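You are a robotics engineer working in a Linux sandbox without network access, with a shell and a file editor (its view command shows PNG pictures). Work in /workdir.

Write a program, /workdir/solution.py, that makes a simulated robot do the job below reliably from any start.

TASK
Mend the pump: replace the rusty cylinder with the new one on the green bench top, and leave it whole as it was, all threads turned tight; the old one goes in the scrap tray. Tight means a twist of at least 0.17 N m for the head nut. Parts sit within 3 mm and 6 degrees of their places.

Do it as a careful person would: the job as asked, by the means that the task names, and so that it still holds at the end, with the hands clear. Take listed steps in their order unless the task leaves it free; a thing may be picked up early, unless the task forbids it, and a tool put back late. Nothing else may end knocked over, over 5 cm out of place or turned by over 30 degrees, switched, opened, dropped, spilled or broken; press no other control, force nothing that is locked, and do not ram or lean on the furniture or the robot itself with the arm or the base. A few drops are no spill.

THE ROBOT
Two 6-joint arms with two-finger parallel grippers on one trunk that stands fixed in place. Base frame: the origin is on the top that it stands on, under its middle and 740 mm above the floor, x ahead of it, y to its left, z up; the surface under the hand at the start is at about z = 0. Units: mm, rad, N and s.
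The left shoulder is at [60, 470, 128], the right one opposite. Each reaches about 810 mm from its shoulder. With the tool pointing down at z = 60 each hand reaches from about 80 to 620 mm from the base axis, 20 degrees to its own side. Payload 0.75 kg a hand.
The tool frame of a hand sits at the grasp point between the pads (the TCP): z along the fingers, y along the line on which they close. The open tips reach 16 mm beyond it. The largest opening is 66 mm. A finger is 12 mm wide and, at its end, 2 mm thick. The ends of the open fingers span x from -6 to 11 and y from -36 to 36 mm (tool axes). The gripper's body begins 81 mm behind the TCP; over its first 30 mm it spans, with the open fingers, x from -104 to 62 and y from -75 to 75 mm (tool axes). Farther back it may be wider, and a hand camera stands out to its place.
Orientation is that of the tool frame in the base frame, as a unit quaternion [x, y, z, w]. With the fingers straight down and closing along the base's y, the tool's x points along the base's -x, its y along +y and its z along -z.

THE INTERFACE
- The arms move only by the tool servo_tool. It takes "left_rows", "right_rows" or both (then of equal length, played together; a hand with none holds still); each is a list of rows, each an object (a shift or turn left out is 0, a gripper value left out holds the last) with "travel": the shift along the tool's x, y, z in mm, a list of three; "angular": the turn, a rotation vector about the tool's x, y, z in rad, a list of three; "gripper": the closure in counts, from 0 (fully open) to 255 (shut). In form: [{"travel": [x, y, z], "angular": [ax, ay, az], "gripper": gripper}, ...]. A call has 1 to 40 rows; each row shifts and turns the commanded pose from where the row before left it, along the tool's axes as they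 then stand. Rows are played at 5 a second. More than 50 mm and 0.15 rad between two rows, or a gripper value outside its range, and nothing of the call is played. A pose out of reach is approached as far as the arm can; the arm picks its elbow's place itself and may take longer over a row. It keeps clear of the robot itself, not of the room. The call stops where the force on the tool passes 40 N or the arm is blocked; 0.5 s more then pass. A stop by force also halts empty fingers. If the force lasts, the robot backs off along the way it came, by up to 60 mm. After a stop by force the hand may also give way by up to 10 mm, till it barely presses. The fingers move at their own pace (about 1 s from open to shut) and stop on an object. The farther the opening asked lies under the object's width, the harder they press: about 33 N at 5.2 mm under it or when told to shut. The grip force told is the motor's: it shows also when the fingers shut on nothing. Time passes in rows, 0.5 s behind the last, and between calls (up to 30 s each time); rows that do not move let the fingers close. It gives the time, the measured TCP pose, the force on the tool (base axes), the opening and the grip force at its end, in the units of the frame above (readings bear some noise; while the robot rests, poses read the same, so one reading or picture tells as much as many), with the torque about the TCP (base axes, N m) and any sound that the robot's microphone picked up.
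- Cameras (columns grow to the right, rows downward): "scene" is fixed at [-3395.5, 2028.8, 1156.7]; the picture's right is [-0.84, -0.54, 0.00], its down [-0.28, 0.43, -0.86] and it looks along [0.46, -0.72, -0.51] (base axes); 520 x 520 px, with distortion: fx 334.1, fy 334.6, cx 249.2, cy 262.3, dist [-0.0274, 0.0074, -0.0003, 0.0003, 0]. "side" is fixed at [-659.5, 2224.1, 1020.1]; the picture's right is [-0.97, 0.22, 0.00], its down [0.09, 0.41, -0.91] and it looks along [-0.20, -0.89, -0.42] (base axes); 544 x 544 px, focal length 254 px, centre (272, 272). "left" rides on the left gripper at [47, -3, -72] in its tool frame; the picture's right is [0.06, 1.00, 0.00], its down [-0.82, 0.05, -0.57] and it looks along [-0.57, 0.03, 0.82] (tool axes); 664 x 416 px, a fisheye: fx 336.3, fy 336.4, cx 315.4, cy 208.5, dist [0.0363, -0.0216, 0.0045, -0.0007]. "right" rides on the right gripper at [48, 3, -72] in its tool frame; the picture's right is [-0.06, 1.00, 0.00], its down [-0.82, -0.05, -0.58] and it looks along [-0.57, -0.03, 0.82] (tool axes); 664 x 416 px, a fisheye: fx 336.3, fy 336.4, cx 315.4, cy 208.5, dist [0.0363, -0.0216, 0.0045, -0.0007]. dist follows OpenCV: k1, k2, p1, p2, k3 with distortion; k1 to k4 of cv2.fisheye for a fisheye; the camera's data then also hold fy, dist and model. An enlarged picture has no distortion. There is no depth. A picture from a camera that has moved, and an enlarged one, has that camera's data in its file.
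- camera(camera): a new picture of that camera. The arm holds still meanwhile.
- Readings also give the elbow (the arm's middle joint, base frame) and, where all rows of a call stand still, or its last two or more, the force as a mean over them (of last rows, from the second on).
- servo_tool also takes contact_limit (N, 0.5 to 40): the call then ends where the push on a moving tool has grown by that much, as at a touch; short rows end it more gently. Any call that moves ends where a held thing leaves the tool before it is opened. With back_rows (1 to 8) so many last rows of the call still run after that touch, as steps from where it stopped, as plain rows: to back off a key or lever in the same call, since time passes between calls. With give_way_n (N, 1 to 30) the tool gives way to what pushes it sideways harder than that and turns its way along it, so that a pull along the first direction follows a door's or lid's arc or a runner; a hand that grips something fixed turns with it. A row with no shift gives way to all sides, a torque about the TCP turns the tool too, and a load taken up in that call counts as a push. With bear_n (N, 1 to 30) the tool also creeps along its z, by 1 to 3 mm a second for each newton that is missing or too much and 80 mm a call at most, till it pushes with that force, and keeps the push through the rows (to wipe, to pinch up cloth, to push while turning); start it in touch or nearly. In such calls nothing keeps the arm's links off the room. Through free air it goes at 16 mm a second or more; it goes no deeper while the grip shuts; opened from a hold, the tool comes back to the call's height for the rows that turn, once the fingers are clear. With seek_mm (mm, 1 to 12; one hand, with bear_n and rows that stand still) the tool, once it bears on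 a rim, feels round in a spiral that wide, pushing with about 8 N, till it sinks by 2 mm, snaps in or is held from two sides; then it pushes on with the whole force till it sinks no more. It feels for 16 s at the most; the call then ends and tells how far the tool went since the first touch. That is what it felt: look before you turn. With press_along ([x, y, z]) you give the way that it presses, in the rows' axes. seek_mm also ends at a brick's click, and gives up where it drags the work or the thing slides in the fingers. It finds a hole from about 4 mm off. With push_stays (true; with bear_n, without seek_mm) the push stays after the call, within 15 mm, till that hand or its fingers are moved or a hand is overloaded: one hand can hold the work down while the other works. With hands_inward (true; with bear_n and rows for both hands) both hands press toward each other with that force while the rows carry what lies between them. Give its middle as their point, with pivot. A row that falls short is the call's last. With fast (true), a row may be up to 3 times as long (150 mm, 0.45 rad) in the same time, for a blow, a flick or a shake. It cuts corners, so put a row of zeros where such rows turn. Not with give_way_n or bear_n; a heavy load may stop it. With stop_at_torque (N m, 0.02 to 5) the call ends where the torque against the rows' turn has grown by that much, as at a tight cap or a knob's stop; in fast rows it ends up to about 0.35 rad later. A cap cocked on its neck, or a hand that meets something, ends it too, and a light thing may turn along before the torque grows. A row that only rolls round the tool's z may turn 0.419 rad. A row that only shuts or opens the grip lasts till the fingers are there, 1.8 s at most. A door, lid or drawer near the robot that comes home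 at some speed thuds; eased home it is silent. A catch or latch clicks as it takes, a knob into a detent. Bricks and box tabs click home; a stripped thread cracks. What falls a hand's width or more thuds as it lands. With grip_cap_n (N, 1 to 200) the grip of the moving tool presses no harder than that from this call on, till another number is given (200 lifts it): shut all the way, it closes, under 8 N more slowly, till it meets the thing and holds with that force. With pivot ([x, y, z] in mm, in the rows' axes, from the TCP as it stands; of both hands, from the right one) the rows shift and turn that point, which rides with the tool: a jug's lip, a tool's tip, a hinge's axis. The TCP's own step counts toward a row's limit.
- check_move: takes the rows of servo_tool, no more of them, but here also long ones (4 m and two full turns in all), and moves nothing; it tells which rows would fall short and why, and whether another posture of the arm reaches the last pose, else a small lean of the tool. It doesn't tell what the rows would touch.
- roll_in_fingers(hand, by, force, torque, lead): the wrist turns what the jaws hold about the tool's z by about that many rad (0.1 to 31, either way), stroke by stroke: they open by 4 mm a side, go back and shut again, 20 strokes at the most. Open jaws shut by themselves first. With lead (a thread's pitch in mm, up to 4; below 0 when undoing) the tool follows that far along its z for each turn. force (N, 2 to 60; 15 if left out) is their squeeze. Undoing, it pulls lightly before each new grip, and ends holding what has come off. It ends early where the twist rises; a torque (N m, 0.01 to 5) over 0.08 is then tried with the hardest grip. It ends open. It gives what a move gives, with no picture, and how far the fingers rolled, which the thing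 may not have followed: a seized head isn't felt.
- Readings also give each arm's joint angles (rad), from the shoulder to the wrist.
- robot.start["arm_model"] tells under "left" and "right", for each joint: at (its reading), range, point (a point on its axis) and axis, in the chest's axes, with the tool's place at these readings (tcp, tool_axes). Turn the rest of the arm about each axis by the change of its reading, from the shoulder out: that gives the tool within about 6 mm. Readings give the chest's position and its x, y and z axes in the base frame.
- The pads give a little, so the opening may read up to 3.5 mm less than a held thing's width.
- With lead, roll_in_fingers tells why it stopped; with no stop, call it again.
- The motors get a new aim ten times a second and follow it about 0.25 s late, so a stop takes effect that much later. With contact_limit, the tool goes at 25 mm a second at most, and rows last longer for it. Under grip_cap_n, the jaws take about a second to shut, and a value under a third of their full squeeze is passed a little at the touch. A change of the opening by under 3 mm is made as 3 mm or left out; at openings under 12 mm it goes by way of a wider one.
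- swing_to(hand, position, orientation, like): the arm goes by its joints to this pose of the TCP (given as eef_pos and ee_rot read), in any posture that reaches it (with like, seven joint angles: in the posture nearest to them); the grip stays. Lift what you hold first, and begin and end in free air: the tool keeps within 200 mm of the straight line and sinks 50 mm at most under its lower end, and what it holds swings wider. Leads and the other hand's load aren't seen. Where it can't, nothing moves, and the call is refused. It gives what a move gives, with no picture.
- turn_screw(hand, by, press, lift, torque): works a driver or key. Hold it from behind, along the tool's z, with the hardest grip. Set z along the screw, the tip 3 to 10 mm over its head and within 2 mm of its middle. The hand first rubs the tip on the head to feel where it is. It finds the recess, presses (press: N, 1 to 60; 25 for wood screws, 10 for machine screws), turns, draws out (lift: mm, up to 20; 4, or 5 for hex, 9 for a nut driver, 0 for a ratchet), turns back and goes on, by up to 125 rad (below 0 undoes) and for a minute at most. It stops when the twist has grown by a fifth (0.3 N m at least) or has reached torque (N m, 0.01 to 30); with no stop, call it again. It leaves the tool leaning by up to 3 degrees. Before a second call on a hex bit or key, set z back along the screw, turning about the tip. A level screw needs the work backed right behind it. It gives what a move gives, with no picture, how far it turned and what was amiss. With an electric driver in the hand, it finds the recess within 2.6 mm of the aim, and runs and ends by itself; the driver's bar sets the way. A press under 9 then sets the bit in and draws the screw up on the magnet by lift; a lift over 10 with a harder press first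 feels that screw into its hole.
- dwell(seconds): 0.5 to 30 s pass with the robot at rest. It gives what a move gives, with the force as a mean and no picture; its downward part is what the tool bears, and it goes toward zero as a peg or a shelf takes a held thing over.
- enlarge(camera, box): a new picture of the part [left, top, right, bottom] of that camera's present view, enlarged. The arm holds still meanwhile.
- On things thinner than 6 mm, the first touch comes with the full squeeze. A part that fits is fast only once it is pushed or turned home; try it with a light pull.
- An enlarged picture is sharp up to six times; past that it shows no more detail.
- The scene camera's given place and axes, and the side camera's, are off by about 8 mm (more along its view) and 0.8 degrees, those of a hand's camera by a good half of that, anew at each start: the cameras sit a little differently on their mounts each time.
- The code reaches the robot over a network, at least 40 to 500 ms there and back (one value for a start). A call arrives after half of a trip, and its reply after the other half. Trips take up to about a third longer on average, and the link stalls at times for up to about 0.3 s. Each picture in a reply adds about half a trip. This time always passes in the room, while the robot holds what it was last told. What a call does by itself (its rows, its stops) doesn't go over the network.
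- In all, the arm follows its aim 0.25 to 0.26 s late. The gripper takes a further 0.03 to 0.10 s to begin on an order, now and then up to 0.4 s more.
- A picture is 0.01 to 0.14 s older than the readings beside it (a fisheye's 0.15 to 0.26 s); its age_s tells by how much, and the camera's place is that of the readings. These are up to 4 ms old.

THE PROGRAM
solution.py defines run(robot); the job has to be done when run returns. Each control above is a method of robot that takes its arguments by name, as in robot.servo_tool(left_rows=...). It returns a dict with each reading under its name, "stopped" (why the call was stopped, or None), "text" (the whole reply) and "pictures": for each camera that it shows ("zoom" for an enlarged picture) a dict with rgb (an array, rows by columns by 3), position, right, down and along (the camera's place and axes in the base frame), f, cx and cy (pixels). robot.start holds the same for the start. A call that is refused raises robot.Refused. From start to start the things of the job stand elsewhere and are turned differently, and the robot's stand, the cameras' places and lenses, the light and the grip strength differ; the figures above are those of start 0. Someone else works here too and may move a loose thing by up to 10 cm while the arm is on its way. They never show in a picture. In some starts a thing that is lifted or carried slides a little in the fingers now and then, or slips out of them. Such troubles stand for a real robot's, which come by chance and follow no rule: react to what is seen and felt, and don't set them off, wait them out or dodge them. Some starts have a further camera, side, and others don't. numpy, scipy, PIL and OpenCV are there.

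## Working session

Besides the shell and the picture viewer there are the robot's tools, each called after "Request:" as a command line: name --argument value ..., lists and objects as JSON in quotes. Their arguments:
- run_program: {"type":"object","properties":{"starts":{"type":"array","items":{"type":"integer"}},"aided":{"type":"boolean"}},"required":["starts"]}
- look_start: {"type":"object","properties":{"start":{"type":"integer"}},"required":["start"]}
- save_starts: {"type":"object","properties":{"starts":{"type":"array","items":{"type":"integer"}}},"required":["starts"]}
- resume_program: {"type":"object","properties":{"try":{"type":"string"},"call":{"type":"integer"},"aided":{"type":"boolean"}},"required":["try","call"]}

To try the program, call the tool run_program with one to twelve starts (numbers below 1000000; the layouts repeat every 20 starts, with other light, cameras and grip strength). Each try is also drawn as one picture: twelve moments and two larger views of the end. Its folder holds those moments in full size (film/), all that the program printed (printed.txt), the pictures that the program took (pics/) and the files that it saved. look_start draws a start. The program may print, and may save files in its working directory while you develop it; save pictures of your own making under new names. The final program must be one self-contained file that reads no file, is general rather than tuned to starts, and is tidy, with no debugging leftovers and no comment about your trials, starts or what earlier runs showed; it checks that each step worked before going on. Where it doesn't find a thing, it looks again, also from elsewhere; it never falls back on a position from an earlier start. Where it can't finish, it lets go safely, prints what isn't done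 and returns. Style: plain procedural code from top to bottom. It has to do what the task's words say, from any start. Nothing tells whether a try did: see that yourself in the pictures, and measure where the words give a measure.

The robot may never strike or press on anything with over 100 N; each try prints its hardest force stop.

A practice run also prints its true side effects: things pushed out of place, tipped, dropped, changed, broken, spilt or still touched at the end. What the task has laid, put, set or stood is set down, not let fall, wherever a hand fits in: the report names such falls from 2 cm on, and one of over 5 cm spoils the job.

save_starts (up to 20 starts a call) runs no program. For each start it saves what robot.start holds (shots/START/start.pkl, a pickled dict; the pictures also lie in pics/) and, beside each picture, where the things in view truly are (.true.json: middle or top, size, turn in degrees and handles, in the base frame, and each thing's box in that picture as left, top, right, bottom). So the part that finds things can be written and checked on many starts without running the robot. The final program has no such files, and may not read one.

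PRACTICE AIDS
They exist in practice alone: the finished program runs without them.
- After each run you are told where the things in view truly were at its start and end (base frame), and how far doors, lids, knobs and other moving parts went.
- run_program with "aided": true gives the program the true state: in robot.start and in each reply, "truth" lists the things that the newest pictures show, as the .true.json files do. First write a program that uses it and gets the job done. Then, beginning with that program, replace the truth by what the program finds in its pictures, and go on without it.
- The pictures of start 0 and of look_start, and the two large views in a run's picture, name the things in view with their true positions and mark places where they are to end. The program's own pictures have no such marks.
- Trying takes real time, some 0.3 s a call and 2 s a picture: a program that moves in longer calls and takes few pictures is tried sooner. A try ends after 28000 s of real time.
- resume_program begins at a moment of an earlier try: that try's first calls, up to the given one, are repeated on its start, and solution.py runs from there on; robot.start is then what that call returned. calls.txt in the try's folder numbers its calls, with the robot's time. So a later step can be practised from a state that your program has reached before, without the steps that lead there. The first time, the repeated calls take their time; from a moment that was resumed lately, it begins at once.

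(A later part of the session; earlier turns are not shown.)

Request:
run_program --starts '[26,27,28,29,30,31,32,33]' --aided true

```text
start 26: the program ran to its end; ended at 970 s after 542 calls; force stops 0; side effects: none; picture: runs/018_start26/film.png
truly, at the start (base frame, mm): cylinder middle [211.0, -227.0, 25.0], turned 131.0 degrees; valve plate middle [175.0, 125.0, 154.0], turned -90.0 degrees; head gasket middle [175.0, 125.0, 160.0], turned -90.0 degrees; head cover middle [175.0, 125.0, 176.0], turned -90.0 degrees; cylinder middle [175.0, -65.0, 125.0], turned -90.0 degrees; valve plate middle [175.0, -65.0, 154.0], turned -90.0 degrees; head gasket middle [175.0, -65.0, 160.0], turned -90.0 degrees; head cover middle [175.0, -65.0, 175.0], turned -90.0 degrees; copper pipe middle [175.0, 30.0, 203.0], turned -90.0 degrees; head nut middle [136.0, 125.0, 194.0], turned -90.0 degrees; head nut middle [214.0, 125.0, 194.0], turned -90.0 degrees; head nut middle [136.0, -65.0, 194.0], turned -90.0 degrees; head nut middle [214.0, -65.0, 194.0], turned -90.0 degrees; rusty cylinder middle [175.0, 125.0, 125.0], turned -90.0 degrees; pump scrap top [355.0, 140.0, 4.0], turned 113.0 degrees; leaflet middle [370.0, -303.0, 133.0], turned -92.0 degrees
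truly, at the end (base frame, mm): cylinder middle [175.0, 124.0, 125.0], turned 136.0 degrees; valve plate middle [176.0, 124.0, 154.0], turned -90.0 degrees; head gasket middle [176.0, 125.0, 160.0], turned -90.0 degrees; head cover middle [176.0, 125.0, 175.0], turned -90.0 degrees; cylinder middle [175.0, -65.0, 125.0], turned -90.0 degrees; valve plate middle [175.0, -65.0, 154.0], turned -90.0 degrees; head gasket middle [175.0, -65.0, 160.0], turned -90.0 degrees; head cover middle [175.0, -65.0, 175.0], turned -90.0 degrees; copper pipe middle [172.0, 35.0, 216.0], turned -89.0 degrees; head nut middle [136.0, 125.0, 194.0], turned -68.0 degrees; head nut middle [214.0, 125.0, 194.0], turned 10.0 degrees; head nut middle [136.0, -65.0, 194.0], turned -90.0 degrees; head nut middle [214.0, -65.0, 194.0], turned -90.0 degrees; rusty cylinder middle [351.0, 134.0, 29.0], turned -147.0 degrees; pump scrap top [355.0, 140.0, 4.0], turned 113.0 degrees; scrap tray middle [355.0, 140.0, 13.0], turned 113.0 degrees
 0.8   2.  240.6] 0.6
[495 p98]    truth copper pipe [  0   3 220] -90/1
[498 p98]   above [0.3 1.5 4.1] [ 0.9 -0.1 -0.2]
[499 p98]    press [-0.5 -1.5  4.2] [ 0.4 -0.1  0.3] F [-0.4 -0.9 -0.4] slack [ 0  9  2 -1 -4  4] open 8.8
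[501 p100]    grip left 0.88 111 pipe [ 1.7 -0.   1.3] [-0.   0.2  0. ] at [  0.   -2.7 236.5] 0.2
[501 p100]    truth copper pipe [ -2   1 216] -89/1
[504 p102]    grip left 0.86 112 pipe [ 0.1 -0.6 -0.2] [-0.5 -0.3  0.2] at [ -0.1  -0.5 257.2] 0.7
[504 p102]    truth copper pipe [ -2   3 237] -90/1
[507 p104]    grip left 0.81 104 pipe [-0.4 -0.2 -0.1] [ 0.2  0.1 -0.2] at [  0.6  -0.3 240.6] 0.4
[507 p104]    truth copper pipe [ -1   3 221] -90/0
[510 p104]   above [-0.  -0.4 -0.4] [-0.1 -0.1 -0. ]
[511 p104]    press [-0.5 -0.4  1.6] [ 0.1 -0.3 -0. ] F [1.1 0.6 0.6] slack [-2  2  5  5 -5 -2] open 8.8
[513 p106]    grip left 0.83 94 pipe [-0.5 -0.3  0.1] [ 0.5  0.5 -0. ] at [  0.4   0.2 235.6] 0.9
[513 p106]    truth copper pipe [ -1   3 216] -90/0
[516 p108]    grip left 0.85 111 pipe [ 0.7 -0.2 -0.1] [-0.2  0.2  0.1] at [ -1.1   0.  257.2] 0.3
[516 p108]    truth copper pipe [ -3   3 237] -90/1
[519 p110]    grip left 0.81 101 pipe [2.  0.1 0. ] [ 0.1 -0.1  0. ] at [  3.1  -1.5 241.1] 0.2
[519 p110]    truth copper pipe [  0   4 222] -90/1
[522 p110]   above [-0.3  0.4  1.1] [ 0.2  0.1 -0.1]
[523 p110]    press [-0.2 -0.8  1.9] [ 0.3 -0.1  0.1] F [0.5 1.1 1. ] slack [ 0  6 -1  0  0  2] open 8.8
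[525 p112]    grip left 0.86 100 pipe [-0.5 -0.2  0.8] [ 0.   0.7 -0.1] at [  0.4  -0.4 235.6] 0.5
[525 p112]    truth copper pipe [ -2   4 217] -89/0
[528 p114]    grip left 0.86 109 pipe [ 0.2 -0.1 -0.4] [-0.1  0.1  0.1] at [  0.1  -0.3 256.4] 0.2
[528 p114]    truth copper pipe [ -3   5 237] -90/1
[531 p116]    grip left 0.85 106 pipe [1.4 0.1 0.4] [ 0.6  0.2 -0. ] at [  1.6  -1.1 242.2] 0.7
[531 p116]    truth copper pipe [ -2   5 223] -90/1
[534 p116]   above [-1.6  0.1 -0.4] [-0.   0.1  0.1]
[535 p116]    press [-0.2  0.4  1.2] [ 0.3 -0.1  0.1] F [1.9 6.4 4.9] slack [ 0  2  4 -1  0  2] open 8.8
[537 p118]    grip left 0.86 94 pipe [-0.6 -0.2  0.2] [0.3 1.  0.1] at [  0.5   1.1 235.2] 0.7
[537 p118]    truth copper pipe [ -3   7 216] -89/1
[538 p118]    press [-0.6 -1.2 11.6] [ 1.9 -0.3  0.1] F [-1.2 -2.1  5.3] slack [ 1 25  8 -4  1  2] open 8.8
[538 p118] seated pipe 11.5
[542 p119]    spot left 0.65 93 pipe [-1.9  1.7 -0.4] [-0.4 -0.   0.5] at [ -2.    1.  234.5]
[542 p119]    truth copper pipe [ -3   5 216] -89/0
[542 p119] DONE

start 27: the program ran to its end; ended at 849 s after 446 calls; force stops 18, the hardest at 70 N; side effects: pump nut1 is still touched; picture: runs/018_start27/film.png
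truly, at the start (base frame, mm): cylinder middle [120.0, -334.0, 25.0], turned -121.0 degrees; valve plate middle [125.0, 75.0, 154.0], turned -90.0 degrees; head gasket middle [125.0, 75.0, 160.0], turned -90.0 degrees; head cover middle [125.0, 75.0, 176.0], turned -90.0 degrees; cylinder middle [125.0, -115.0, 125.0], turned -90.0 degrees; valve plate middle [125.0, -115.0, 154.0], turned -90.0 degrees; head gasket middle [125.0, -115.0, 160.0], turned -90.0 degrees; head cover middle [125.0, -115.0, 175.0], turned -90.0 degrees; copper pipe middle [125.0, -20.0, 203.0], turned -90.0 degrees; head nut middle [86.0, 75.0, 194.0], turned -90.0 degrees; head nut middle [164.0, 75.0, 194.0], turned -90.0 degrees; head nut middle [86.0, -115.0, 194.0], turned -90.0 degrees; head nut middle [164.0, -115.0, 194.0], turned -90.0 degrees; rusty cylinder middle [125.0, 75.0, 125.0], turned -90.0 degrees; pump scrap top [178.0, 286.0, 4.0], turned -94.0 degrees; leaflet middle [324.0, -361.0, 133.0], turned -91.0 degrees
truly, at the end (base frame, mm): cylinder middle [125.0, -334.0, 25.0], turned -125.0 degrees; valve plate middle [126.0, 75.0, 136.0], turned -89.0 degrees; head gasket middle [125.0, 75.0, 142.0], turned -90.0 degrees; head cover middle [125.0, 75.0, 158.0], turned -90.0 degrees; cylinder middle [125.0, -115.0, 125.0], turned -90.0 degrees; valve plate middle [125.0, -115.0, 154.0], turned -90.0 degrees; head gasket middle [125.0, -115.0, 160.0], turned -90.0 degrees; head cover middle [125.0, -115.0, 175.0], turned -90.0 degrees; copper pipe middle [196.0, -33.0, 58.0], turned -159.0 degrees; head nut middle [86.0, 75.0, 194.0], turned 26.0 degrees; head nut middle [163.0, 77.0, 203.0], turned 126.0 degrees; head nut middle [86.0, -115.0, 194.0], turned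 -90.0 degrees; head nut middle [164.0, -115.0, 194.0], turned -90.0 degrees; rusty cylinder middle [173.0, 280.0, 29.0], turned -147.0 degrees; pump scrap top [178.0, 286.0, 4.0], turned -94.0 degrees; leaflet middle [324.0, -361.0, 133.0], turned -91.0 degrees
  97 203] 126/1
[430 p99]    locate left 0.59 181 [0. 0. 0.] [0. 0. 0.]
[430 p99]    grip left 0.73 41 nut [-0.   0.   0.1] [-0.   0.1  0. ] at [ 39.   94.7 214.7] 0.1
[430 p99]    truth head nut [-39  95 194] 26/0; head nut [ 38  98 223] 126/1
[432 p100]    locate left 0.59 163 [0. 0. 0.] [0. 0. 0.]
[432 p100]    grip left 0.70 39 nut [-0.1  0.   0.1] [ 0.  -0.1  0. ] at [ 39.1  94.7 199.9] 0.3
[432 p100]    truth head nut [-39  95 194] 26/0; head nut [ 38  98 209] 126/1
[435 p100]   above [0.4 0.7 0.4] [ 0.2 -0.2 -0. ]
[436 p100]    press [0.3 0.5 2.5] [-0.4 -0.3 -0.3] F [0.1 1.4 0.1] slack [ 0  7  2  3 -1  4] open 22.7
[437 p101]    locate left 0.59 157 [0. 0. 0.] [0. 0. 0.]
[437 p101]    grip left 0.68 38 nut [-0.  -0.1  0.1] [ 0.  -0.1 -0. ] at [ 39.3  95.3 193.5] 0.6
[437 p101]    truth head nut [-39  95 194] 26/0; head nut [ 38  98 203] 126/2
[439 p102]    locate left 0.59 177 [0. 0. 0.] [0. 0. 0.]
[439 p102]    grip left 0.71 40 nut [-0. -0.  0.] [-0.  -0.1 -0. ] at [ 38.8  95.3 213.1] 0.2
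[439 p102]    truth head nut [-39  95 194] 26/0; head nut [ 37  98 223] 126/1
[441 p103]    locate left 0.57 158 [0. 0. 0.] [0. 0. 0.]
[441 p103]    grip left 0.66 37 nut [-0.2  0.   0.1] [ 0.  -0.1 -0. ] at [ 39.   94.3 199.8] 0.3
[441 p103]    truth head nut [-39  95 194] 26/0; head nut [ 38  98 210] 126/1
[444 p103]   above [0.1 0.6 0.8] [ 0.1 -0.1 -0. ]
[445 p103]    press [ 0.4 -0.5  2.5] [-0.3 -0.2  0. ] F [ 3.9 -7.5  5.6] slack [ 0  1  9  1 -5  0] open 22.7
[446 p104]    locate left 0.58 154 [0. 0. 0.] [0. 0. 0.]
[446 p104]    grip left 0.73 41 nut [ 0.1 -0.  -0.2] [-0.  -0.1  0. ] at [ 39.4  94.5 193.6] 0.4
[446 p104]    truth head nut [-39  95 194] 26/0; head nut [ 38  97 203] 126/1
Traceback (most recent call last):
  File "solution.py", line 1439, in run
    main(Spy(robot))
    ~~~~^^^^^^^^^^^^
  File "solution.py", line 1342, in main
    fit_nuts(arms[0], scene, side)
    ~~~~~~~~^^^^^^^^^^^^^^^^^^^^^^
  File "solution.py", line 1260, in fit_nuts
    start_nut(arm, scene, name, upright((end * STUD_X, side * HEAD_Y, NUT_Z), -side * np.pi / 2))
    ~~~~~~~~~^^^^^^^^^^^^^^^^^^^^^^^^^^^^^^^^^^^^^^^^^^^^^^^^^^^^^^^^^^^^^^^^^^^^^^^^^^^^^^^^^^^^
  File "solution.py", line 1224, in start_nut
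    put_on(arm, scene, shifted(seat, z=THREAD), STUD_TOP, 1)
    ~~~~~~^^^^^^^^^^^^^^^^^^^^^^^^^^^^^^^^^^^^^^^^^^^^^^^^^^
  File "solution.py", line 1040, in put_on
    raise Trouble(f"the {arm['load']['kind']} does not go on")
<run_path>.Trouble: the nut does not go on

start 28: the program ran to its end; ended at 942 s after 510 calls; force stops 0; side effects: none; picture: runs/018_start28/film.png
truly, at the start (base frame, mm): cylinder middle [206.0, -213.0, 25.0], turned 109.0 degrees; valve plate middle [175.0, 125.0, 154.0], turned -90.0 degrees; head gasket middle [175.0, 125.0, 160.0], turned -90.0 degrees; head cover middle [175.0, 125.0, 176.0], turned -90.0 degrees; cylinder middle [175.0, -65.0, 125.0], turned -90.0 degrees; valve plate middle [175.0, -65.0, 154.0], turned -90.0 degrees; head gasket middle [175.0, -65.0, 160.0], turned -90.0 degrees; head cover middle [175.0, -65.0, 175.0], turned -90.0 degrees; copper pipe middle [175.0, 30.0, 203.0], turned -90.0 degrees; head nut middle [136.0, 125.0, 194.0], turned -90.0 degrees; head nut middle [214.0, 125.0, 194.0], turned -90.0 degrees; head nut middle [214.0, -65.0, 194.0], turned -90.0 degrees; rusty cylinder middle [175.0, 125.0, 125.0], turned -90.0 degrees; pump scrap top [300.0, 250.0, 4.0], turned -70.0 degrees; scrap tray middle [300.0, 250.0, 13.0], turned -70.0 degrees; leaflet middle [400.0, -229.0, 133.0], turned -90.0 degrees
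truly, at the end (base frame, mm): cylinder middle [175.0, 126.0, 125.0], turned 84.0 degrees; valve plate middle [176.0, 125.0, 154.0], turned -90.0 degrees; head gasket middle [174.0, 126.0, 160.0], turned -90.0 degrees; head cover middle [175.0, 125.0, 175.0], turned -90.0 degrees; cylinder middle [175.0, -65.0, 125.0], turned -90.0 degrees; valve plate middle [175.0, -65.0, 154.0], turned -90.0 degrees; head gasket middle [175.0, -65.0, 160.0], turned -90.0 degrees; head cover middle [175.0, -65.0, 175.0], turned -90.0 degrees; copper pipe middle [175.0, 31.0, 203.0], turned -90.0 degrees; head nut middle [136.0, 125.0, 194.0], turned 41.0 degrees; head nut middle [214.0, 125.0, 194.0], turned -48.0 degrees; head nut middle [136.0, -65.0, 194.0], turned -90.0 degrees; head nut middle [214.0, -65.0, 194.0], turned -90.0 degrees; rusty cylinder middle [293.0, 246.0, 29.0], turned -79.0 degrees; pump scrap top [301.0, 250.0, 4.0], turned -70.0 degrees; scrap tray middle [301.0, 250.0, 13.0], turned -70.0 degrees
9  95 194] 52/0; head nut [ 39  95 200] 85/0
[407 p87]    spot left 0.71 40 nut [ 0.6 -0.3 -0.4] [-0.  0. -0.] at [ 39.6  94.7 187.7]
[407 p87]    truth head nut [-39  95 194] 52/0; head nut [ 39  95 198] 159/0
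[418 p88]    spot left 0.82 46 nut [ 0.6 -0.5 -0.9] [ 0.  0. -0.] at [ 39.6  94.5 185.5]
[418 p88]    truth head nut [-39  95 194] 52/0; head nut [ 39  95 197] -126/0
[430 p89]    spot left 0.70 39 nut [ 0.6 -0.2 -0.3] [ 0.  0. -0.] at [ 39.6  94.8 184.2]
[430 p89]    truth head nut [-39  95 194] 52/0; head nut [ 39  95 195] -54/0
[446 p89] tighten [0.05 0.07 0.06 0.05 0.08 0.06 0.04 0.08 0.06 0.08 0.07 0.04 0.03] 22.8
[461 p89] tighten [0.05 0.07 0.06 0.05 0.08 0.06 0.04 0.08 0.06 0.08 0.07 0.04 0.03 0.05 0.06 0.07 0.1  0.14 0.17 0.2  0.2  0.19 0.23 0.3  0.33] 22.8
[465 p90]    spot left 0.86 48 nut [0.2 0.1 0. ] [ 0. -0. -0.] at [-38.8  95.1 184. ]
[467 p91]    spot left 0.84 47 nut [-0.2 -0.4 -0.6] [ 0. -0. -0.] at [-38.9  94.7 183.4]
[472 p91] close in ('nut', 1, -1) [-0.6  1.9 -1.7] [ 0.3  0.1 -0.1]
[475 p91] tighten [0.04 0.03 0.1  0.02 0.02 0.05 0.05 0.04 0.06 0.05 0.05 0.08 0.07 0.14 0.11 0.5 ] 23.1
[477 p91] CHECKPOINT nuts
[480 p92]    spot right 0.97 72 pipe [-0.2 -0.  -0.1] [ 0.  0. -0.] at [  2.6 -96.5 209.1]
[482 p93]    spot right 0.92 55 pipe [ 0.2 -0.   0.1] [0. 0. 0.] at [  2.8 -96.5 209.2]
[487 p93] close in pipe [-0.6  0.8  0.3] [-0.  -0.1 -0.1]
[488 p93] grab pipe 8.7 [-0.1 -0.4 -0.6] [-0.1  0.   0. ]
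[491 p94]    grip right 0.97 59 pipe [ 0.1 -0.1  0.1] [-0.6  1.9  0.1] at [  1.3 -95.5 265.6] 1.7
[491 p94]    truth copper pipe [  0 -96 245] -180/1
[496 p96]    grip left 0.79 102 pipe [ 2.6 -0.5 -1.2] [ 1.7 -1.7 -0.3] at [ -0.3  -0.3 259.1] 2.9
[496 p96]    truth copper pipe [  0   1 238] -90/3
[499 p98]    grip left 0.79 99 pipe [-0.7 -0.4  0.4] [-0.7 -0.1  0.1] at [ -0.8   1.8 237.8] 1.0
[499 p98]    truth copper pipe [ -1   2 217] -90/0
[502 p98]   above [-0.4  0.1 -0.6] [-0.1  0.1  0.2]
[503 p98]    press [-0.4 -0.8 -0.2] [ 0.2  0.1 -0.3] F [ 0.2  1.  -0.4] slack [ 0  6 -7  0  4 -5] open 8.7
[505 p100]    grip left 0.77 84 pipe [ 0.9 -0.1  0.6] [ 0.1 -0.1  0. ] at [ -0.4  -1.2 233. ] 0.3
[505 p100]    truth copper pipe [ -1   0 212] -90/1
[506 p100]    press [-0.2 -0.3  0.3] [ 0.4 -0.1 -0.2] F [1.9 5.  4. ] slack [ 0  5  5  0 -3 -4] open 8.7
[506 p100] seated pipe 0.3
[510 p101]    spot left 0.72 88 pipe [0.  0.8 0.3] [-0.3  0.  -0.1] at [ -0.1   0.8 224.6]
[510 p101]    truth copper pipe [  0   1 203] -90/0
[510 p101] DONE

start 29: the program ran to its end; ended at 465 s after 188 calls; force stops 0; side effects: none; picture: runs/018_start29/film.png
truly, at the start (base frame, mm): cylinder middle [30.0, -242.0, 25.0], turned 57.0 degrees; head gasket middle [175.0, 125.0, 160.0], turned -90.0 degrees; head cover middle [175.0, 125.0, 176.0], turned -90.0 degrees; cylinder middle [175.0, -65.0, 125.0], turned -90.0 degrees; valve plate middle [175.0, -65.0, 154.0], turned -90.0 degrees; head gasket middle [175.0, -65.0, 160.0], turned -90.0 degrees; head cover middle [175.0, -65.0, 175.0], turned -90.0 degrees; copper pipe middle [175.0, 30.0, 203.0], turned -90.0 degrees; head nut middle [136.0, 125.0, 194.0], turned -90.0 degrees; head nut middle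 [214.0, 125.0, 194.0], turned -90.0 degrees; head nut middle [136.0, -65.0, 194.0], turned -90.0 degrees; head nut middle [214.0, -65.0, 194.0], turned -90.0 degrees; rusty cylinder middle [175.0, 125.0, 125.0], turned -90.0 degrees; pump scrap top [291.0, 281.0, 4.0], turned -70.0 degrees; scrap tray middle [291.0, 281.0, 13.0], turned -70.0 degrees; leaflet middle [377.0, -193.0, 133.0], turned -88.0 degrees
truly, at the end (base frame, mm): cylinder middle [103.0, -288.0, 25.0], turned 56.0 degrees; valve plate middle [410.0, 339.0, 4.0], turned 121.0 degrees; outlet valve middle [410.0, 339.0, 11.0], turned 121.0 degrees; head gasket middle [288.0, 445.0, 2.0], turned -125.0 degrees; head cover middle [288.0, 445.0, 18.0], turned -125.0 degrees; cylinder middle [175.0, -65.0, 125.0], turned -90.0 degrees; head gasket middle [175.0, -65.0, 160.0], turned -90.0 degrees; head cover middle [175.0, -65.0, 175.0], turned -90.0 degrees; copper pipe middle [177.0, -66.0, 189.0], turned 180.0 degrees; head nut middle [335.0, 130.0, 10.0], turned 179.0 degrees; head nut middle [396.0, 130.0, 10.0], turned 39.0 degrees; head nut middle [136.0, -65.0, 194.0], turned -90.0 degrees; head nut middle [214.0, -65.0, 194.0], turned -90.0 degrees; rusty cylinder middle [287.0, 276.0, 29.0], turned -56.0 degrees; pump scrap top [292.0, 281.0, 4.0], turned -70.0 degrees; leaflet middle [377.0, -193.0, 133.0], turned -88.0 degrees
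  -4 -18  18] open 57.8
[143 p36]    locate left 0.00 0 [0. 0. 0.] [0. 0. 0.]
[143 p36]    spot left 0.96 170 lid [-0.9  0.7 -1.7] [ 0.2  0.1 -0. ] at [114.  415.4   0.3]
[143 p36]    truth head gasket [113 415   2] -125/0; head cover [113 415  18] -125/0
[151 p38] close in ('plate', 1) [-0.4  0.3 -0.6] [-0.1  0.1  0. ]
[152 p38] grab ('plate', 1) 55.6 [-0.7 -0.4  0.6] [-0.1  0.2  0.2]
[155 p39]    grip left 0.97 99 plate [ 0.7  0.1 -0.8] [ 0.4  0.1 -0.1] at [ -0.4  95.2 204.7] 0.4
[155 p39]    truth valve plate [ -1  95 209] -90/0; outlet valve [ -1  95 216] -90/0
[157 p40]    grip left 0.99 105 plate [-0.2  0.   0.2] [-0. -0.  0.] at [233.1 307.6  31.8] 1.4
[159 p40]    press [ 0.3 -1.1 -0.7] [ 0.1  0.1 -0. ] F [-0.3 -0.6  5. ] slack [-3  0  6  1 -8 -4] open 55.6
[160 p40]    press [ 0.4 -0.9 -0.9] [ 0.1 -0.2 -0. ] F [-1.2  0.4  9.5] slack [ -3   8   5   3 -10  -5] open 55.6
[164 p41]    spot left 0.95 105 plate [-0.4  0.2  0.6] [-0.1  0.2 -0. ] at [235.5 309.2  -0.3]
[164 p41]    truth valve plate [235 309   4] 121/0; outlet valve [235 309  11] 121/0
[173 p43] close in ('cylinder', 1) [ 0.   0.2 -1.3] [ 0.2  0.1 -0. ]
[174 p43] grab ('cylinder', 1) 54.6 [ 0.1 -0.2 -0. ] [-0.1 -0.   0. ]
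[177 p44]    grip left 0.88 105 cylinder [-0.2 -0.1  0.2] [ 0.1  0.1 -0. ] at [  0.3  95.9 205. ] 0.1
[177 p44]    truth cylinder [-145 -272   25] 57/0; rusty cylinder [  0  96 229] -90/0
[179 p45]    locate left 0.00 0 [0. 0. 0.] [0. 0. 0.]
[179 p45]    grip left 0.94 113 cylinder [ 0.1  0.  -0. ] [-0.   0.1 -0. ] at [109.5 243.2  39.9] 1.0
[181 p45]    press [ 1.2 -0.8  0.5] [ 0.  -0.1  0. ] F [0.8 0.  7.1] slack [-1  2  8  2 -9 -2] open 54.6
[185 p46]    locate left 0.00 0 [0. 0. 0.] [0. 0. 0.]
[185 p46]    spot left 0.94 113 cylinder [-0.2  0.6 -0.3] [ 0. -0. -0.] at [112.6 245.8   4.2]
[185 p46]    truth rusty cylinder [112 246  29] -56/0
[185 p46] CHECKPOINT bare
[185 p46]   option right 0.6 34 165
[188 p47]    spot right 0.11 12 cylinder [0. 0. 0.] [0. 0. 0.] at [-144.8 -272.    -1. ]
Traceback (most recent call last):
  File "solution.py", line 1439, in run
    main(Spy(robot))
    ~~~~^^^^^^^^^^^^
  File "solution.py", line 1336, in main
    fit_cylinder(arms, scene, bench, side)
    ~~~~~~~~~~~~^^^^^^^^^^^^^^^^^^^^^^^^^^
  File "solution.py", line 1168, in fit_cylinder
    fetch(arm, scene, "new", lean)
    ~~~~~^^^^^^^^^^^^^^^^^^^^^^^^^
  File "solution.py", line 1124, in fetch
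    raise Trouble(f"{name} is not gripped")
<run_path>.Trouble: new is not gripped

start 30: the program ran to its end; ended at 955 s after 514 calls; force stops 0; side effects: none; picture: runs/018_start30/film.png
truly, at the start (base frame, mm): cylinder middle [96.0, -288.0, 25.0], turned 46.0 degrees; valve plate middle [125.0, 75.0, 154.0], turned -90.0 degrees; head gasket middle [125.0, 75.0, 160.0], turned -90.0 degrees; head cover middle [125.0, 75.0, 176.0], turned -90.0 degrees; cylinder middle [125.0, -115.0, 125.0], turned -90.0 degrees; valve plate middle [125.0, -115.0, 154.0], turned -90.0 degrees; head gasket middle [125.0, -115.0, 160.0], turned -90.0 degrees; head cover middle [125.0, -115.0, 175.0], turned -90.0 degrees; copper pipe middle [125.0, -20.0, 203.0], turned -90.0 degrees; head nut middle [86.0, 75.0, 194.0], turned -90.0 degrees; head nut middle [164.0, 75.0, 194.0], turned -90.0 degrees; head nut middle [86.0, -115.0, 194.0], turned -90.0 degrees; head nut middle [164.0, -115.0, 194.0], turned -90.0 degrees; rusty cylinder middle [125.0, 75.0, 125.0], turned -90.0 degrees; pump scrap top [108.0, 280.0, 4.0], turned -118.0 degrees; leaflet middle [349.0, -302.0, 133.0], turned -90.0 degrees
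truly, at the end (base frame, mm): cylinder middle [125.0, 75.0, 125.0], turned 125.0 degrees; valve plate middle [126.0, 74.0, 154.0], turned -90.0 degrees; head gasket middle [125.0, 76.0, 160.0], turned -90.0 degrees; head cover middle [125.0, 76.0, 175.0], turned -90.0 degrees; cylinder middle [125.0, -115.0, 125.0], turned -90.0 degrees; valve plate middle [125.0, -115.0, 154.0], turned -90.0 degrees; head gasket middle [125.0, -115.0, 160.0], turned -90.0 degrees; head cover middle [125.0, -115.0, 175.0], turned -90.0 degrees; copper pipe middle [125.0, -19.0, 203.0], turned -90.0 degrees; head nut middle [86.0, 75.0, 194.0], turned 2.0 degrees; head nut middle [164.0, 75.0, 194.0], turned 37.0 degrees; head nut middle [86.0, -115.0, 194.0], turned -90.0 degrees; head nut middle [164.0, -115.0, 194.0], turned -90.0 degrees; rusty cylinder middle [103.0, 274.0, 29.0], turned 144.0 degrees; pump scrap top [108.0, 280.0, 4.0], turned -118.0 degrees; scrap tray middle [108.0, 280.0, 13.0], turned -118.0 degrees
 194] 2/0; head nut [ 39  95 200] 85/0
[413 p87]    spot left 0.93 52 nut [ 0.9 -0.4 -1.2] [ 0.  0. -0.] at [ 39.9  94.6 186.9]
[413 p87]    truth head nut [-39  95 194] 2/0; head nut [ 39  95 198] 162/0
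[425 p88]    spot left 0.79 44 nut [ 0.9 -0.  -0.8] [ 0.  0. -0.] at [ 39.9  95.  185.5]
[425 p88]    truth head nut [-39  95 194] 2/0; head nut [ 39  95 196] -124/0
[437 p89]    spot left 0.77 43 nut [ 0.8 -0.4 -0.8] [ 0.  0. -0.] at [ 39.8  94.6 183.7]
[437 p89]    truth head nut [-39  95 194] 2/0; head nut [ 39  95 195] -54/0
[455 p89] tighten [0.06 0.05 0.08 0.08 0.1  0.11 0.13 0.1  0.14 0.11 0.15 0.14 0.18] 22.8
[464 p89] tighten [0.06 0.05 0.08 0.08 0.1  0.11 0.13 0.1  0.14 0.11 0.15 0.14 0.18 0.13 0.23 0.23 0.21 0.31 0.56] 23.1
[468 p90]    spot left 0.84 47 nut [0.2 0.8 1.6] [-0. -0. -0.] at [-38.8  95.8 185.6]
[470 p91]    spot left 0.75 42 nut [-0.1 -0.7 -1.5] [ 0. -0. -0.] at [-38.9  95.1 184.1]
[475 p91] close in ('nut', 1, -1) [ 0.2 -0.1  1.9] [-0.   0.1  0.2]
[479 p91] tighten [0.02 0.02 0.08 0.02 0.04 0.04 0.06 0.06 0.03 0.02 0.06 0.05 0.04 0.06 0.08 0.06 0.06 0.11 0.09 0.16 0.38 0.46] 23.4
[481 p91] CHECKPOINT nuts
[484 p92]    spot right 0.76 61 pipe [-8.4 -0.1 -1.3] [-0.1  0.1 -0. ] at [ -7.5 -95.6 207. ]
[486 p93]    spot right 0.85 63 pipe [2.  0.1 1.4] [-0.1  0.  -0.1] at [ -5.5 -95.4 208.5]
[491 p93] close in pipe [0.9 0.2 0. ] [ 0.1  0.  -0. ]
[492 p93] grab pipe 8.6 [ 0.  -0.4  0. ] [-0.1 -0.  -0. ]
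[495 p94]    grip right 0.89 68 pipe [-0.9  0.  -0.9] [ 1.2  1.  -0.3] at [ -5.1 -97.  266.1] 1.7
[495 p94]    truth copper pipe [ -1 -98 245] 179/1
[500 p96]    grip left 0.81 102 pipe [-1.  -0.7  0.6] [ 0.8 -0.4  0.2] at [ -1.7   1.7 256. ] 0.7
[500 p96]    truth copper pipe [ -3   5 235] -90/1
[503 p98]    grip left 0.86 108 pipe [-0.9 -0.8  0. ] [-0.7  0.3  0.1] at [ -0.3   2.  243.2] 0.9
[503 p98]    truth copper pipe [ -2   4 222] -90/1
[506 p98]   above [ 0.1  0.5 -1.9] [-0.3  0.  -0.1]
[507 p98]    press [-0.5 -1.2  1.6] [ 0.3 -0.   0.2] F [-0.1  0.3  1.4] slack [ 0  7 -2 -1 -1  2] open 8.6
[509 p100]    grip left 0.81 96 pipe [ 1.3 -0.   0.6] [0.  0.6 0.3] at [ -0.2  -1.6 235.1] 0.2
[509 p100]    truth copper pipe [ -2   2 215] -90/0
[510 p100]    press [ 1.1 -2.2  0.4] [ 0.1 -0.3 -0.2] F [1.9 0.  7.7] slack [  1   8   4   5 -10  -2] open 8.6
[510 p100] seated pipe 0.4
[514 p101]    spot left 0.80 96 pipe [-0.   0.6 -0.2] [-0.1  0.   0. ] at [  1.1  -1.7 223.6]
[514 p101]    truth copper pipe [  0   1 203] -90/0
[514 p101] DONE

start 31: the program ran to its end; ended at 491 s after 197 calls; force stops 0; side effects: none; picture: runs/018_start31/film.png
truly, at the start (base frame, mm): cylinder middle [153.0, -361.0, 25.0], turned -144.0 degrees; cylinder middle [125.0, -165.0, 125.0], turned -90.0 degrees; valve plate middle [125.0, -165.0, 154.0], turned -90.0 degrees; head gasket middle [125.0, -165.0, 160.0], turned -90.0 degrees; head cover middle [125.0, -165.0, 175.0], turned -90.0 degrees; pump scrap top [36.0, 189.0, 4.0], turned -60.0 degrees; leaflet middle [330.0, -401.0, 133.0], turned -91.0 degrees; chip shield middle [150.0, 640.0, 29.0], turned 0.0 degrees; collet block middle [150.0, 690.0, 9.0], turned -90.0 degrees
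truly, at the end (base frame, mm): cylinder middle [184.0, -314.0, 25.0], turned -141.0 degrees; valve plate middle [240.0, 270.0, 4.0], turned -101.0 degrees; head gasket middle [286.0, 135.0, 2.0], turned -56.0 degrees; head cover middle [286.0, 135.0, 18.0], turned -56.0 degrees; head cover middle [125.0, -165.0, 175.0], turned -90.0 degrees; copper pipe middle [126.0, -165.0, 189.0], turned -180.0 degrees; head nut middle [151.0, 211.0, 10.0], turned 62.0 degrees; head nut middle [285.0, 29.0, 10.0], turned 177.0 degrees; rusty cylinder middle [31.0, 184.0, 29.0], turned 144.0 degrees; pump scrap top [36.0, 189.0, 4.0], turned -60.0 degrees; leaflet middle [330.0, -401.0, 133.0], turned -91.0 degrees; scrap tray middle [36.0, 189.0, 13.0], turned -60.0 degrees
d gasket [161 205   2] -56/0; head cover [161 205  18] -56/0
[159 p38] close in ('plate', 1) [ 0.2 -0.5 -1.2] [ 0.1 -0.1 -0. ]
[160 p38] grab ('plate', 1) 55.4 [-0.9  0.5  0.9] [ 0.   0.2 -0. ]
[163 p39]    grip left 0.91 97 plate [ 0.5  0.1 -0.6] [ 0.3 -0.1  0. ] at [ -0.4  95.6 205.5] 0.1
[163 p39]    truth valve plate [  0  96 209] -90/0; outlet valve [  0  96 216] -90/0
[165 p40]    locate left 0.00 0 [0. 0. 0.] [0. 0. 0.]
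[165 p40]    grip left 0.96 106 plate [-0.2  0.   0.2] [-0.  -0.1 -0. ] at [115.  338.2  36.9] 1.1
[167 p40]    press [-0.4  0.1  0.1] [-0.   0.2  0. ] F [-1.1  2.3  5.6] slack [  1   5   3  -4 -11   3] open 55.4
[171 p41]    spot left 0.90 109 plate [ 0.3  0.4 -0.2] [-0.  -0.1  0.1] at [114.7 340.3  -0.1]
[171 p41]    truth valve plate [115 340   4] -101/0; outlet valve [115 340  11] -101/0
[180 p43] close in ('cylinder', 1) [-0.4  1.1 -1.5] [0.4 0.1 0.2]
[181 p43] grab ('cylinder', 1) 54.5 [ 0.1 -0.4 -0. ] [-0.1 -0.   0. ]
[184 p44]    grip left 0.88 105 cylinder [ 0.7 -0.1 -0.4] [-0.   0.1 -0. ] at [  0.1  96.4 204.7] 0.8
[184 p44]    truth cylinder [  28 -291   25] -144/0; rusty cylinder [  0  96 229] -90/1
[186 p45]    grip left 0.90 108 cylinder [-0.1  0.   0.1] [-0.1 -0.1  0. ] at [-94.5 249.7  39.6] 1.1
[188 p45]    press [-0.4 -0.3  1. ] [-0.2  0.1 -0.1] F [-0.4 -2.4  4.6] slack [ 0  8  3 -2 -7  3] open 54.5
[192 p46]    spot left 0.92 110 cylinder [ 0.3  1.  -0.7] [-0. -0. -0.] at [-94.7 254.7   4.3]
[192 p46]    truth rusty cylinder [-94 254  29] 144/0
[192 p46] CHECKPOINT bare
[192 p46]   option right 0 -9 45
[192 p46]   option right 0.2 -16 -75
[192 p46]   option right 0.35 -6 -75
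[192 p46]   option right 0.5 8 -90
[192 p46]   option right 0.6 2 -75
[195 p47]    locate right 0.00 0 [0. 0. 0.] [0. 0. 0.]
[195 p47]    spot right 0.90 108 cylinder [ 0.   0.3 -2.7] [0.  0.1 0. ] at [  27.1 -289.6    0.7]
[197 p48]    locate right 0.00 0 [0. 0. 0.] [0. 0. 0.]
[197 p48]    spot right 0.09 10 cylinder [0. 0. 0.] [0. 0. 0.] at [  27.1 -289.6    0.7]
Traceback (most recent call last):
  File "solution.py", line 1439, in run
    main(Spy(robot))
    ~~~~^^^^^^^^^^^^
  File "solution.py", line 1336, in main
    fit_cylinder(arms, scene, bench, side)
    ~~~~~~~~~~~~^^^^^^^^^^^^^^^^^^^^^^^^^^
  File "solution.py", line 1168, in fit_cylinder
    fetch(arm, scene, "new", lean)
    ~~~~~^^^^^^^^^^^^^^^^^^^^^^^^^
  File "solution.py", line 1124, in fetch
    raise Trouble(f"{name} is not gripped")
<run_path>.Trouble: new is not gripped

start 32: the program ran to its end; ended at 939 s after 502 calls; force stops 0; side effects: none; picture: runs/018_start32/film.png
truly, at the start (base frame, mm): cylinder middle [128.0, -305.0, 25.0], turned -133.0 degrees; head gasket middle [175.0, 125.0, 160.0], turned -90.0 degrees; head cover middle [175.0, 125.0, 176.0], turned -90.0 degrees; cylinder middle [175.0, -65.0, 125.0], turned -90.0 degrees; valve plate middle [175.0, -65.0, 154.0], turned -90.0 degrees; head gasket middle [175.0, -65.0, 160.0], turned -90.0 degrees; head cover middle [175.0, -65.0, 175.0], turned -90.0 degrees; copper pipe middle [175.0, 30.0, 203.0], turned -90.0 degrees; head nut middle [136.0, 125.0, 194.0], turned -90.0 degrees; head nut middle [214.0, 125.0, 194.0], turned -90.0 degrees; head nut middle [136.0, -65.0, 194.0], turned -90.0 degrees; head nut middle [214.0, -65.0, 194.0], turned -90.0 degrees; pump scrap top [307.0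, 260.0, 4.0], turned -106.0 degrees; scrap tray middle [307.0, 260.0, 13.0], turned -106.0 degrees; leaflet middle [371.0, -169.0, 133.0], turned -87.0 degrees
truly, at the end (base frame, mm): cylinder middle [175.0, 124.0, 125.0], turned -39.0 degrees; valve plate middle [175.0, 125.0, 154.0], turned -90.0 degrees; head gasket middle [175.0, 125.0, 160.0], turned -90.0 degrees; head cover middle [175.0, 125.0, 175.0], turned -90.0 degrees; cylinder middle [175.0, -65.0, 125.0], turned -90.0 degrees; valve plate middle [175.0, -65.0, 154.0], turned -90.0 degrees; head gasket middle [175.0, -65.0, 160.0], turned -90.0 degrees; head cover middle [175.0, -65.0, 175.0], turned -90.0 degrees; copper pipe middle [175.0, 31.0, 203.0], turned -90.0 degrees; head nut middle [136.0, 125.0, 194.0], turned 2.0 degrees; head nut middle [214.0, 125.0, 194.0], turned 10.0 degrees; head nut middle [136.0, -65.0, 194.0], turned -90.0 degrees; head nut middle [214.0, -65.0, 194.0], turned -90.0 degrees; rusty cylinder middle [303.0, 255.0, 29.0], turned -79.0 degrees; pump scrap top [307.0, 260.0, 4.0], turned -106.0 degrees; leaflet middle [371.0, -169.0, 133.0], turned -87.0 degrees
 95 194] 2/0; head nut [ 39  95 200] 83/0
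[406 p87]    spot left 0.71 40 nut [ 0.9 -0.3 -1.1] [ 0. -0. -0.] at [ 39.9  94.7 187.1]
[406 p87]    truth head nut [-39  95 194] 2/0; head nut [ 39  95 198] 161/0
[415 p88]    spot left 0.73 41 nut [ 0.9 -0.4 -1.2] [ 0.  0. -0.] at [ 39.9  94.6 185.1]
[415 p88]    truth head nut [-39  95 194] 2/0; head nut [ 39  95 196] -127/0
[425 p89]    spot left 0.68 38 nut [ 0.8  0.2 -0.3] [-0. -0. -0.] at [ 39.8  95.2 184.3]
[425 p89]    truth head nut [-39  95 194] 2/0; head nut [ 39  95 195] -54/0
[440 p89] tighten [0.04 0.08 0.05 0.06 0.02 0.02 0.07 0.05 0.05 0.05 0.07 0.09 0.14] 22.9
[453 p89] tighten [0.04 0.08 0.05 0.06 0.02 0.02 0.07 0.05 0.05 0.05 0.07 0.09 0.14 0.12 0.12 0.2  0.17 0.2  0.21 0.2  0.27 0.3  0.42] 22.9
[457 p90]    spot left 0.75 42 nut [0.2 0.7 1.2] [-0. -0. -0.] at [-38.8  95.7 185.2]
[459 p91]    spot left 0.77 43 nut [-0.  -0.6 -1.5] [ 0. -0. -0.] at [-38.8  95.1 183.7]
[464 p91] close in ('nut', 1, -1) [ 0.8 -0.4 -0.3] [-0.2 -0.2  0.1]
[467 p91] tighten [0.04 0.06 0.05 0.02 0.03 0.03 0.01 0.02 0.03 0.03 0.04 0.03 0.08 0.01 0.02 0.09 0.08 0.19 0.39] 22.9
[469 p91] CHECKPOINT nuts
[472 p92]    spot right 0.94 65 pipe [-0.7 -0.1 -0.8] [-0.   0.   0.1] at [  2.1 -96.3 209. ]
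[474 p93]    spot right 0.82 54 pipe [ 2.9 -0.  -0.2] [-0.  0. -0.] at [  4.9 -96.3 208.8]
[479 p93] close in pipe [ 0.7 -0.3 -1.2] [-0.2 -0.2 -0. ]
[480 p93] grab pipe 8.7 [0.1 0.4 1.2] [ 0.1 -0.   0.1]
[483 p94]    grip right 0.93 57 pipe [-0.6 -0.  -1. ] [-0.2  1.5  0. ] at [  5.6 -94.8 264.9] 1.8
[483 p94]    truth copper pipe [  0 -95 244] -180/1
[488 p96]    grip left 0.74 94 pipe [ 4.4  0.2 -0.7] [-1.2 -1.7  0.2] at [  0.5  -2.7 254.3] 2.3
[488 p96]    truth copper pipe [  1  -3 233] -90/2
[491 p98]    grip left 0.86 101 pipe [ 0.7 -0.1 -0.7] [ 1.3 -0.2 -0.2] at [ -0.4   0.2 237. ] 1.4
[491 p98]    truth copper pipe [  0   0 216] -90/2
[494 p98]   above [-0.8  0.5  3.9] [0.3 0.  0.1]
[495 p98]    press [-0.5  0.2 -2.6] [-0.2  0.   0.1] F [-2.3 -7.8 -5.7] slack [-1 -2 -2  0  1  1] open 8.7
[497 p100]    grip left 0.81 83 pipe [ 0.8 -0.1 -0.1] [0.6 0.6 0.1] at [  0.5  -0.6 230.8] 1.0
[497 p100]    truth copper pipe [  0   0 210] -90/0
[498 p100]    press [ 0.8  0.4 -0.2] [ 0.7 -0.   0. ] F [0.4 4.2 5.4] slack [ 3  6  1 -3  5  3] open 8.7
[498 p100] seated pipe -0.3
[502 p101]    spot left 0.69 84 pipe [-0.7 -0.2 -1.1] [ 0.1 -0.  -0.4] at [  0.1   0.3 222.6]
[502 p101]    truth copper pipe [  0   1 203] -90/0
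[502 p101] DONE

start 33: the program ran to its end; ended at 510 s after 232 calls; force stops 0; side effects: none; picture: runs/018_start33/film.png
truly, at the start (base frame, mm): cylinder middle [54.0, -264.0, 25.0], turned -119.0 degrees; valve plate middle [175.0, 25.0, 154.0], turned -90.0 degrees; head gasket middle [175.0, 25.0, 160.0], turned -90.0 degrees; head cover middle [175.0, 25.0, 176.0], turned -90.0 degrees; cylinder middle [175.0, -165.0, 125.0], turned -90.0 degrees; head gasket middle [175.0, -165.0, 160.0], turned -90.0 degrees; head cover middle [175.0, -165.0, 175.0], turned -90.0 degrees; copper pipe middle [175.0, -70.0, 203.0], turned -90.0 degrees; head nut middle [136.0, 25.0, 194.0], turned -90.0 degrees; head nut middle [214.0, 25.0, 194.0], turned -90.0 degrees; head nut middle [136.0, -165.0, 194.0], turned -90.0 degrees; head nut middle [214.0, -165.0, 194.0], turned -90.0 degrees; rusty cylinder middle [175.0, 25.0, 125.0], turned -90.0 degrees; pump scrap top [135.0, 202.0, 4.0], turned -121.0 degrees; leaflet middle [375.0, -423.0, 133.0], turned -91.0 degrees; chip shield middle [200.0, 640.0, 29.0], turned 0.0 degrees
truly, at the end (base frame, mm): cylinder middle [175.0, 25.0, 125.0], turned -119.0 degrees; valve plate middle [288.0, 102.0, 4.0], turned -171.0 degrees; outlet valve middle [251.0, 95.0, 10.0], turned 16.0 degrees; head gasket middle [291.0, 285.0, 2.0], turned -79.0 degrees; head cover middle [291.0, 285.0, 18.0], turned -79.0 degrees; cylinder middle [175.0, -165.0, 125.0], turned -90.0 degrees; valve plate middle [175.0, -165.0, 154.0], turned -90.0 degrees; head gasket middle [175.0, -165.0, 160.0], turned -90.0 degrees; head cover middle [175.0, -165.0, 175.0], turned -90.0 degrees; copper pipe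 middle [175.0, -164.0, 189.0], turned -180.0 degrees; head nut middle [334.0, 73.0, 10.0], turned -180.0 degrees; head nut middle [321.0, 152.0, 10.0], turned 106.0 degrees; head nut middle [136.0, -165.0, 194.0], turned -90.0 degrees; rusty cylinder middle [130.0, 198.0, 29.0], turned 144.0 degrees; pump scrap top [135.0, 202.0, 4.0], turned -121.0 degrees; scrap tray middle [135.0, 202.0, 13.0], turned -121.0 degrees
ion right 0.2 19 15
[196 p46]   option right 0.35 9 45
[196 p46]   option right 0.5 8 150
[196 p46]   option right 0.6 4 150
[199 p47]    spot right 0.97 117 cylinder [-0.3  0.1  0.1] [-0.  0. -0.] at [-121.5 -193.9    0.5]
[201 p48]    spot right 0.97 116 cylinder [-0.1  0.2  0. ] [-0.1  0.  -0. ] at [-121.6 -193.7    0.6]
[205 p48] close in new [-0.4 -0.9 -1.4] [-0.1 -0.2  0.2]
[206 p48] grab new 54.5 [0.4 0.2 0.4] [ 0.1  0.1 -0.1]
[209 p49]    grip right 0.90 108 cylinder [-0.1 -0.  -0.1] [ 0.  -0.2 -0. ] at [-120.6 -196.    30.8] 0.3
[209 p49]    truth cylinder [-120 -196   56] -119/0; rusty cylinder [-45 268  29] 144/0
[211 p50]    grip right 0.93 111 cylinder [ 0.2 -0.  -0. ] [0.1 0.2 0. ] at [  0.1  21.5 218.4] 0.7
[213 p51]    grip right 0.93 111 cylinder [-0. -0.  0.] [ 0. -0.  0.] at [  2.7  19.5 161.1] 1.0
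[216 p52]    grip right 0.96 115 cylinder [-0. -0.  0.] [-0. -0. -0.] at [  0.3  96.1 141.4] 0.7
[216 p52]    truth cylinder [  0  96 166] -119/1; rusty cylinder [-45 268  29] 144/0
[218 p53]    grip right 0.94 113 cylinder [ 0.  0. -0.] [-0.  0.  0.] at [ -1.2  95.5 132.9] 0.2
[218 p53]    truth cylinder [ -1  96 157] -119/0; rusty cylinder [-45 268  29] 144/0
[221 p53]   above [-1.  -0.2  1. ] [ 0.  -0.1  0.1]
[222 p53]    press [-0.7  0.1  0.2] [0.2 0.1 0. ] F [ 2.6  8.3 -1.8] slack [ 0  3 -1 -2  1  0] open 54.5
[223 p54]    grip right 0.93 112 cylinder [ 0.  0. -0.] [0. 0. 0.] at [ -0.4  95.4 128.3] 0.2
[223 p54]    truth cylinder [  0  95 153] -119/0; rusty cylinder [-45 268  29] 144/0
[224 p54]    press [-1.1  0.1  1.5] [ 0.6 -0.2  0.1] F [-0.8 -1.8 -5.2] slack [-2 10 -2  1  2  0] open 54.5
[224 p54] seated cylinder 1.5
[228 p55]    spot right 0.91 109 cylinder [ 0.1  0.1 -2.9] [-0.   0.1  0. ] at [ -0.3  95.5 100.3]
[228 p55]    truth cylinder [  0  95 125] -119/0; rusty cylinder [-45 268  29] 144/0
[230 p55] CHECKPOINT cyl
[232 p56]    spot left 0.06 6 plate [0. 0. 0.] [0. 0. 0.] at [235.3 249.   -2.2]
Traceback (most recent call last):
  File "solution.py", line 1439, in run
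    main(Spy(robot))
    ~~~~^^^^^^^^^^^^
  File "solution.py", line 1339, in main
    fit_slab(arms[0], scene, (kind, side), upright((0, side * HEAD_Y, z)))
    ~~~~~~~~^^^^^^^^^^^^^^^^^^^^^^^^^^^^^^^^^^^^^^^^^^^^^^^^^^^^^^^^^^^^^^
  File "solution.py", line 1187, in fit_slab
    fetch(arm, scene, name)
    ~~~~~^^^^^^^^^^^^^^^^^^
  File "solution.py", line 1124, in fetch
    raise Trouble(f"{name} is not gripped")
<run_path>.Trouble: ('plate', 1) is not gripped
```

```bash
cd /workdir && sed -n 8,9p runs/018_start33/printed.txt | cut -c1-900; echo; grep -n "plate" runs/018_start33/printed.txt | cut -c1-200 | head -14;  sed -n '/p40\]/p;/p41\]/p' runs/018_start33/printed.txt | cut -c1-250; python3 dev/odd.py 018_start27 | head -24 | cut -c1-260
```

```text
[30 p14] CHECKPOINT survey
{'stopped': None, 'text': "right hand would fall short: row 2, 3 (row 2: the arm would meet the robot's body; short by 77.0 mm and 0.0 rad; no clear posture reaches the last pose from here)", 'right hand would fall short': "row 2, 3 (row 2: the arm would meet the robot's body; short by 77.0 mm and 0.0 rad; no clear posture reaches the last pose from here)", 'pictures': {}}

50:[161 p38] close in ('plate', 1) [-0.2  0.5 -0.5] [0.2 0.2 0. ]
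51:[162 p38] grab ('plate', 1) 55.5 [ 0.1 -0.4  0.6] [-0.1 -0.   0. ]
52:[165 p39]    grip left 0.90 94 plate [-0.1  0.1 -0.6] [ 0.2 -0.  -0. ] at [ -0.3  93.4 203.7] 0.4
53:[165 p39]    truth valve plate [  0  93 207] -90/0; outlet valve [  0  93 214] -90/0
55:[167 p40]    grip left 0.29 14 plate [0. 0. 0.] [0. 0. 0.] at [134.1 186.6 224.6] 0.5
58:[175 p41]    spot left 0.06 6 plate [0. 0. 0.] [0. 0. 0.] at [235.3 249.   -2.2]
59:[175 p41]    truth valve plate [113 172   4] -171/0; outlet valve [ 76 165  10] 16/142
95:[232 p56]    spot left 0.06 6 plate [0. 0. 0.] [0. 0. 0.] at [235.3 249.   -2.2]
108:<run_path>.Trouble: ('plate', 1) is not gripped
[167 p40]    grip left 0.29 14 plate [0. 0. 0.] [0. 0. 0.] at [134.1 186.6 224.6] 0.5
[170 p40]    press [-0.3 -0.  -2.2] [ 0.   0.1 -0. ] F [-4.6  4.3 -2.6] slack [ 0  0  0  0 -1  1] open 0.0
[171 p40]    press [ 0.3 -0.9 -2.2] [-0.2 -0.1 -0. ] F [-5.1  5.  -1.6] slack [ 0  5  3 -2 -3  1] open 0.0
[175 p41]    spot left 0.06 6 plate [0. 0. 0.] [0. 0. 0.] at [235.3 249.   -2.2]
[175 p41]    truth valve plate [113 172   4] -171/0; outlet valve [ 76 165  10] 16/142
== 018_start27
[30 p14] tray [ 48. 300.] [120. 105.] 90
[30 p14]    seen right 0.82 98 cylinder [  -5.8 -313.9    3.3]
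{'stopped': None, 'text': "right hand would fall short: row 2, 3 (row 2: the arm would meet the robot's body; short by 86.0 mm and 0.0 rad; no clear posture reaches the last pose from here)", 'right h
every row is in reach
[204 p47]   option right 0.2 -7 -60
[204 p47]   option right 0.35 -2 -165
[204 p47]   option right 0.5 9 -60
[204 p47]   option right 0.6 22 -75
[219 p50]   ! servo_tool stopped in row 7 (right hand): the held thing left the tool; the commanded pose is now the measured one ['stopped in row 7 (right hand): the held thing left the tool; the comm
[220 p51]    grip right 0.00 0 cylinder [0. 0. 0.] [0. 0. 0.] at [  -6.1 -314.3  154.8] 0.7
[221 p51]   ! servo_tool stopped in row 22 (right hand): the force on the tool passed its limit at 47 N (the readings are from after the stop); the commanded pose is now the measured one ['stopped in 
[222 p52]    grip right 0.00 0 cylinder [0. 0. 0.] [0. 0. 0.] at [  -0.9 -107.9  158.6] 4.5
[223 p52]   ! servo_tool stopped in row 4 (right hand): the force on the tool passed its limit at 48 N (the readings are from after the stop); the commanded pose is now the measured one ['stopped in r
[224 p52]   ! servo_tool stopped in row 5 (right hand): the force on the tool passed its limit at 43 N (the readings are from after the stop); the commanded pose is now the measured one ['stopped in r
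[225 p53]    grip right 0.00 0 cylinder [0. 0. 0.] [0. 0. 0.] at [  -1.3 -109.7  158.8] 8.4
[226 p53]   ! servo_tool stopped in row 5 (right hand): the force on the tool passed its limit at 41 N (the readings are from after the stop); the commanded pose is now the measured one ['stopped in r
[227 p54]    grip right 0.00 0 cylinder [0. 0. 0.] [0. 0. 0.] at [  -1.7 -110.4  159.4] 9.7
[228 p54]   ! servo_tool stopped in row 6 (right hand): the force on the tool passed its limit at 43 N (the readings are from after the stop); the commanded pose is now the measured one ['stopped in r
[229 p54]   ! servo_tool stopped in row 5 (right hand): the force on the tool passed its limit at 40 N (the readings are from after the stop); the commanded pose is now the measured one ['stopped in r
[230 p54]   ! servo_tool stopped in row 6 (right hand): the force on the tool passed its limit at 44 N (the readings are from after the stop); the commanded pose is now the measured one ['stopped in r
[230 p54]   above [  -0.4 -194.1   22.4] [-14.2  -1.3 -30.6]
[231 p54]   ! servo_tool stopped in row 12 (right hand): the force on the tool passed its limit at 40 N (the readings are from after the stop); the commanded pose is now the measured one ['stopped in 
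[232 p55]    grip right 0.25 3 cylinder [0. 0. 0.] [0. 0. 0.] at [  -1.  -112.9  160.4] 15.1
```

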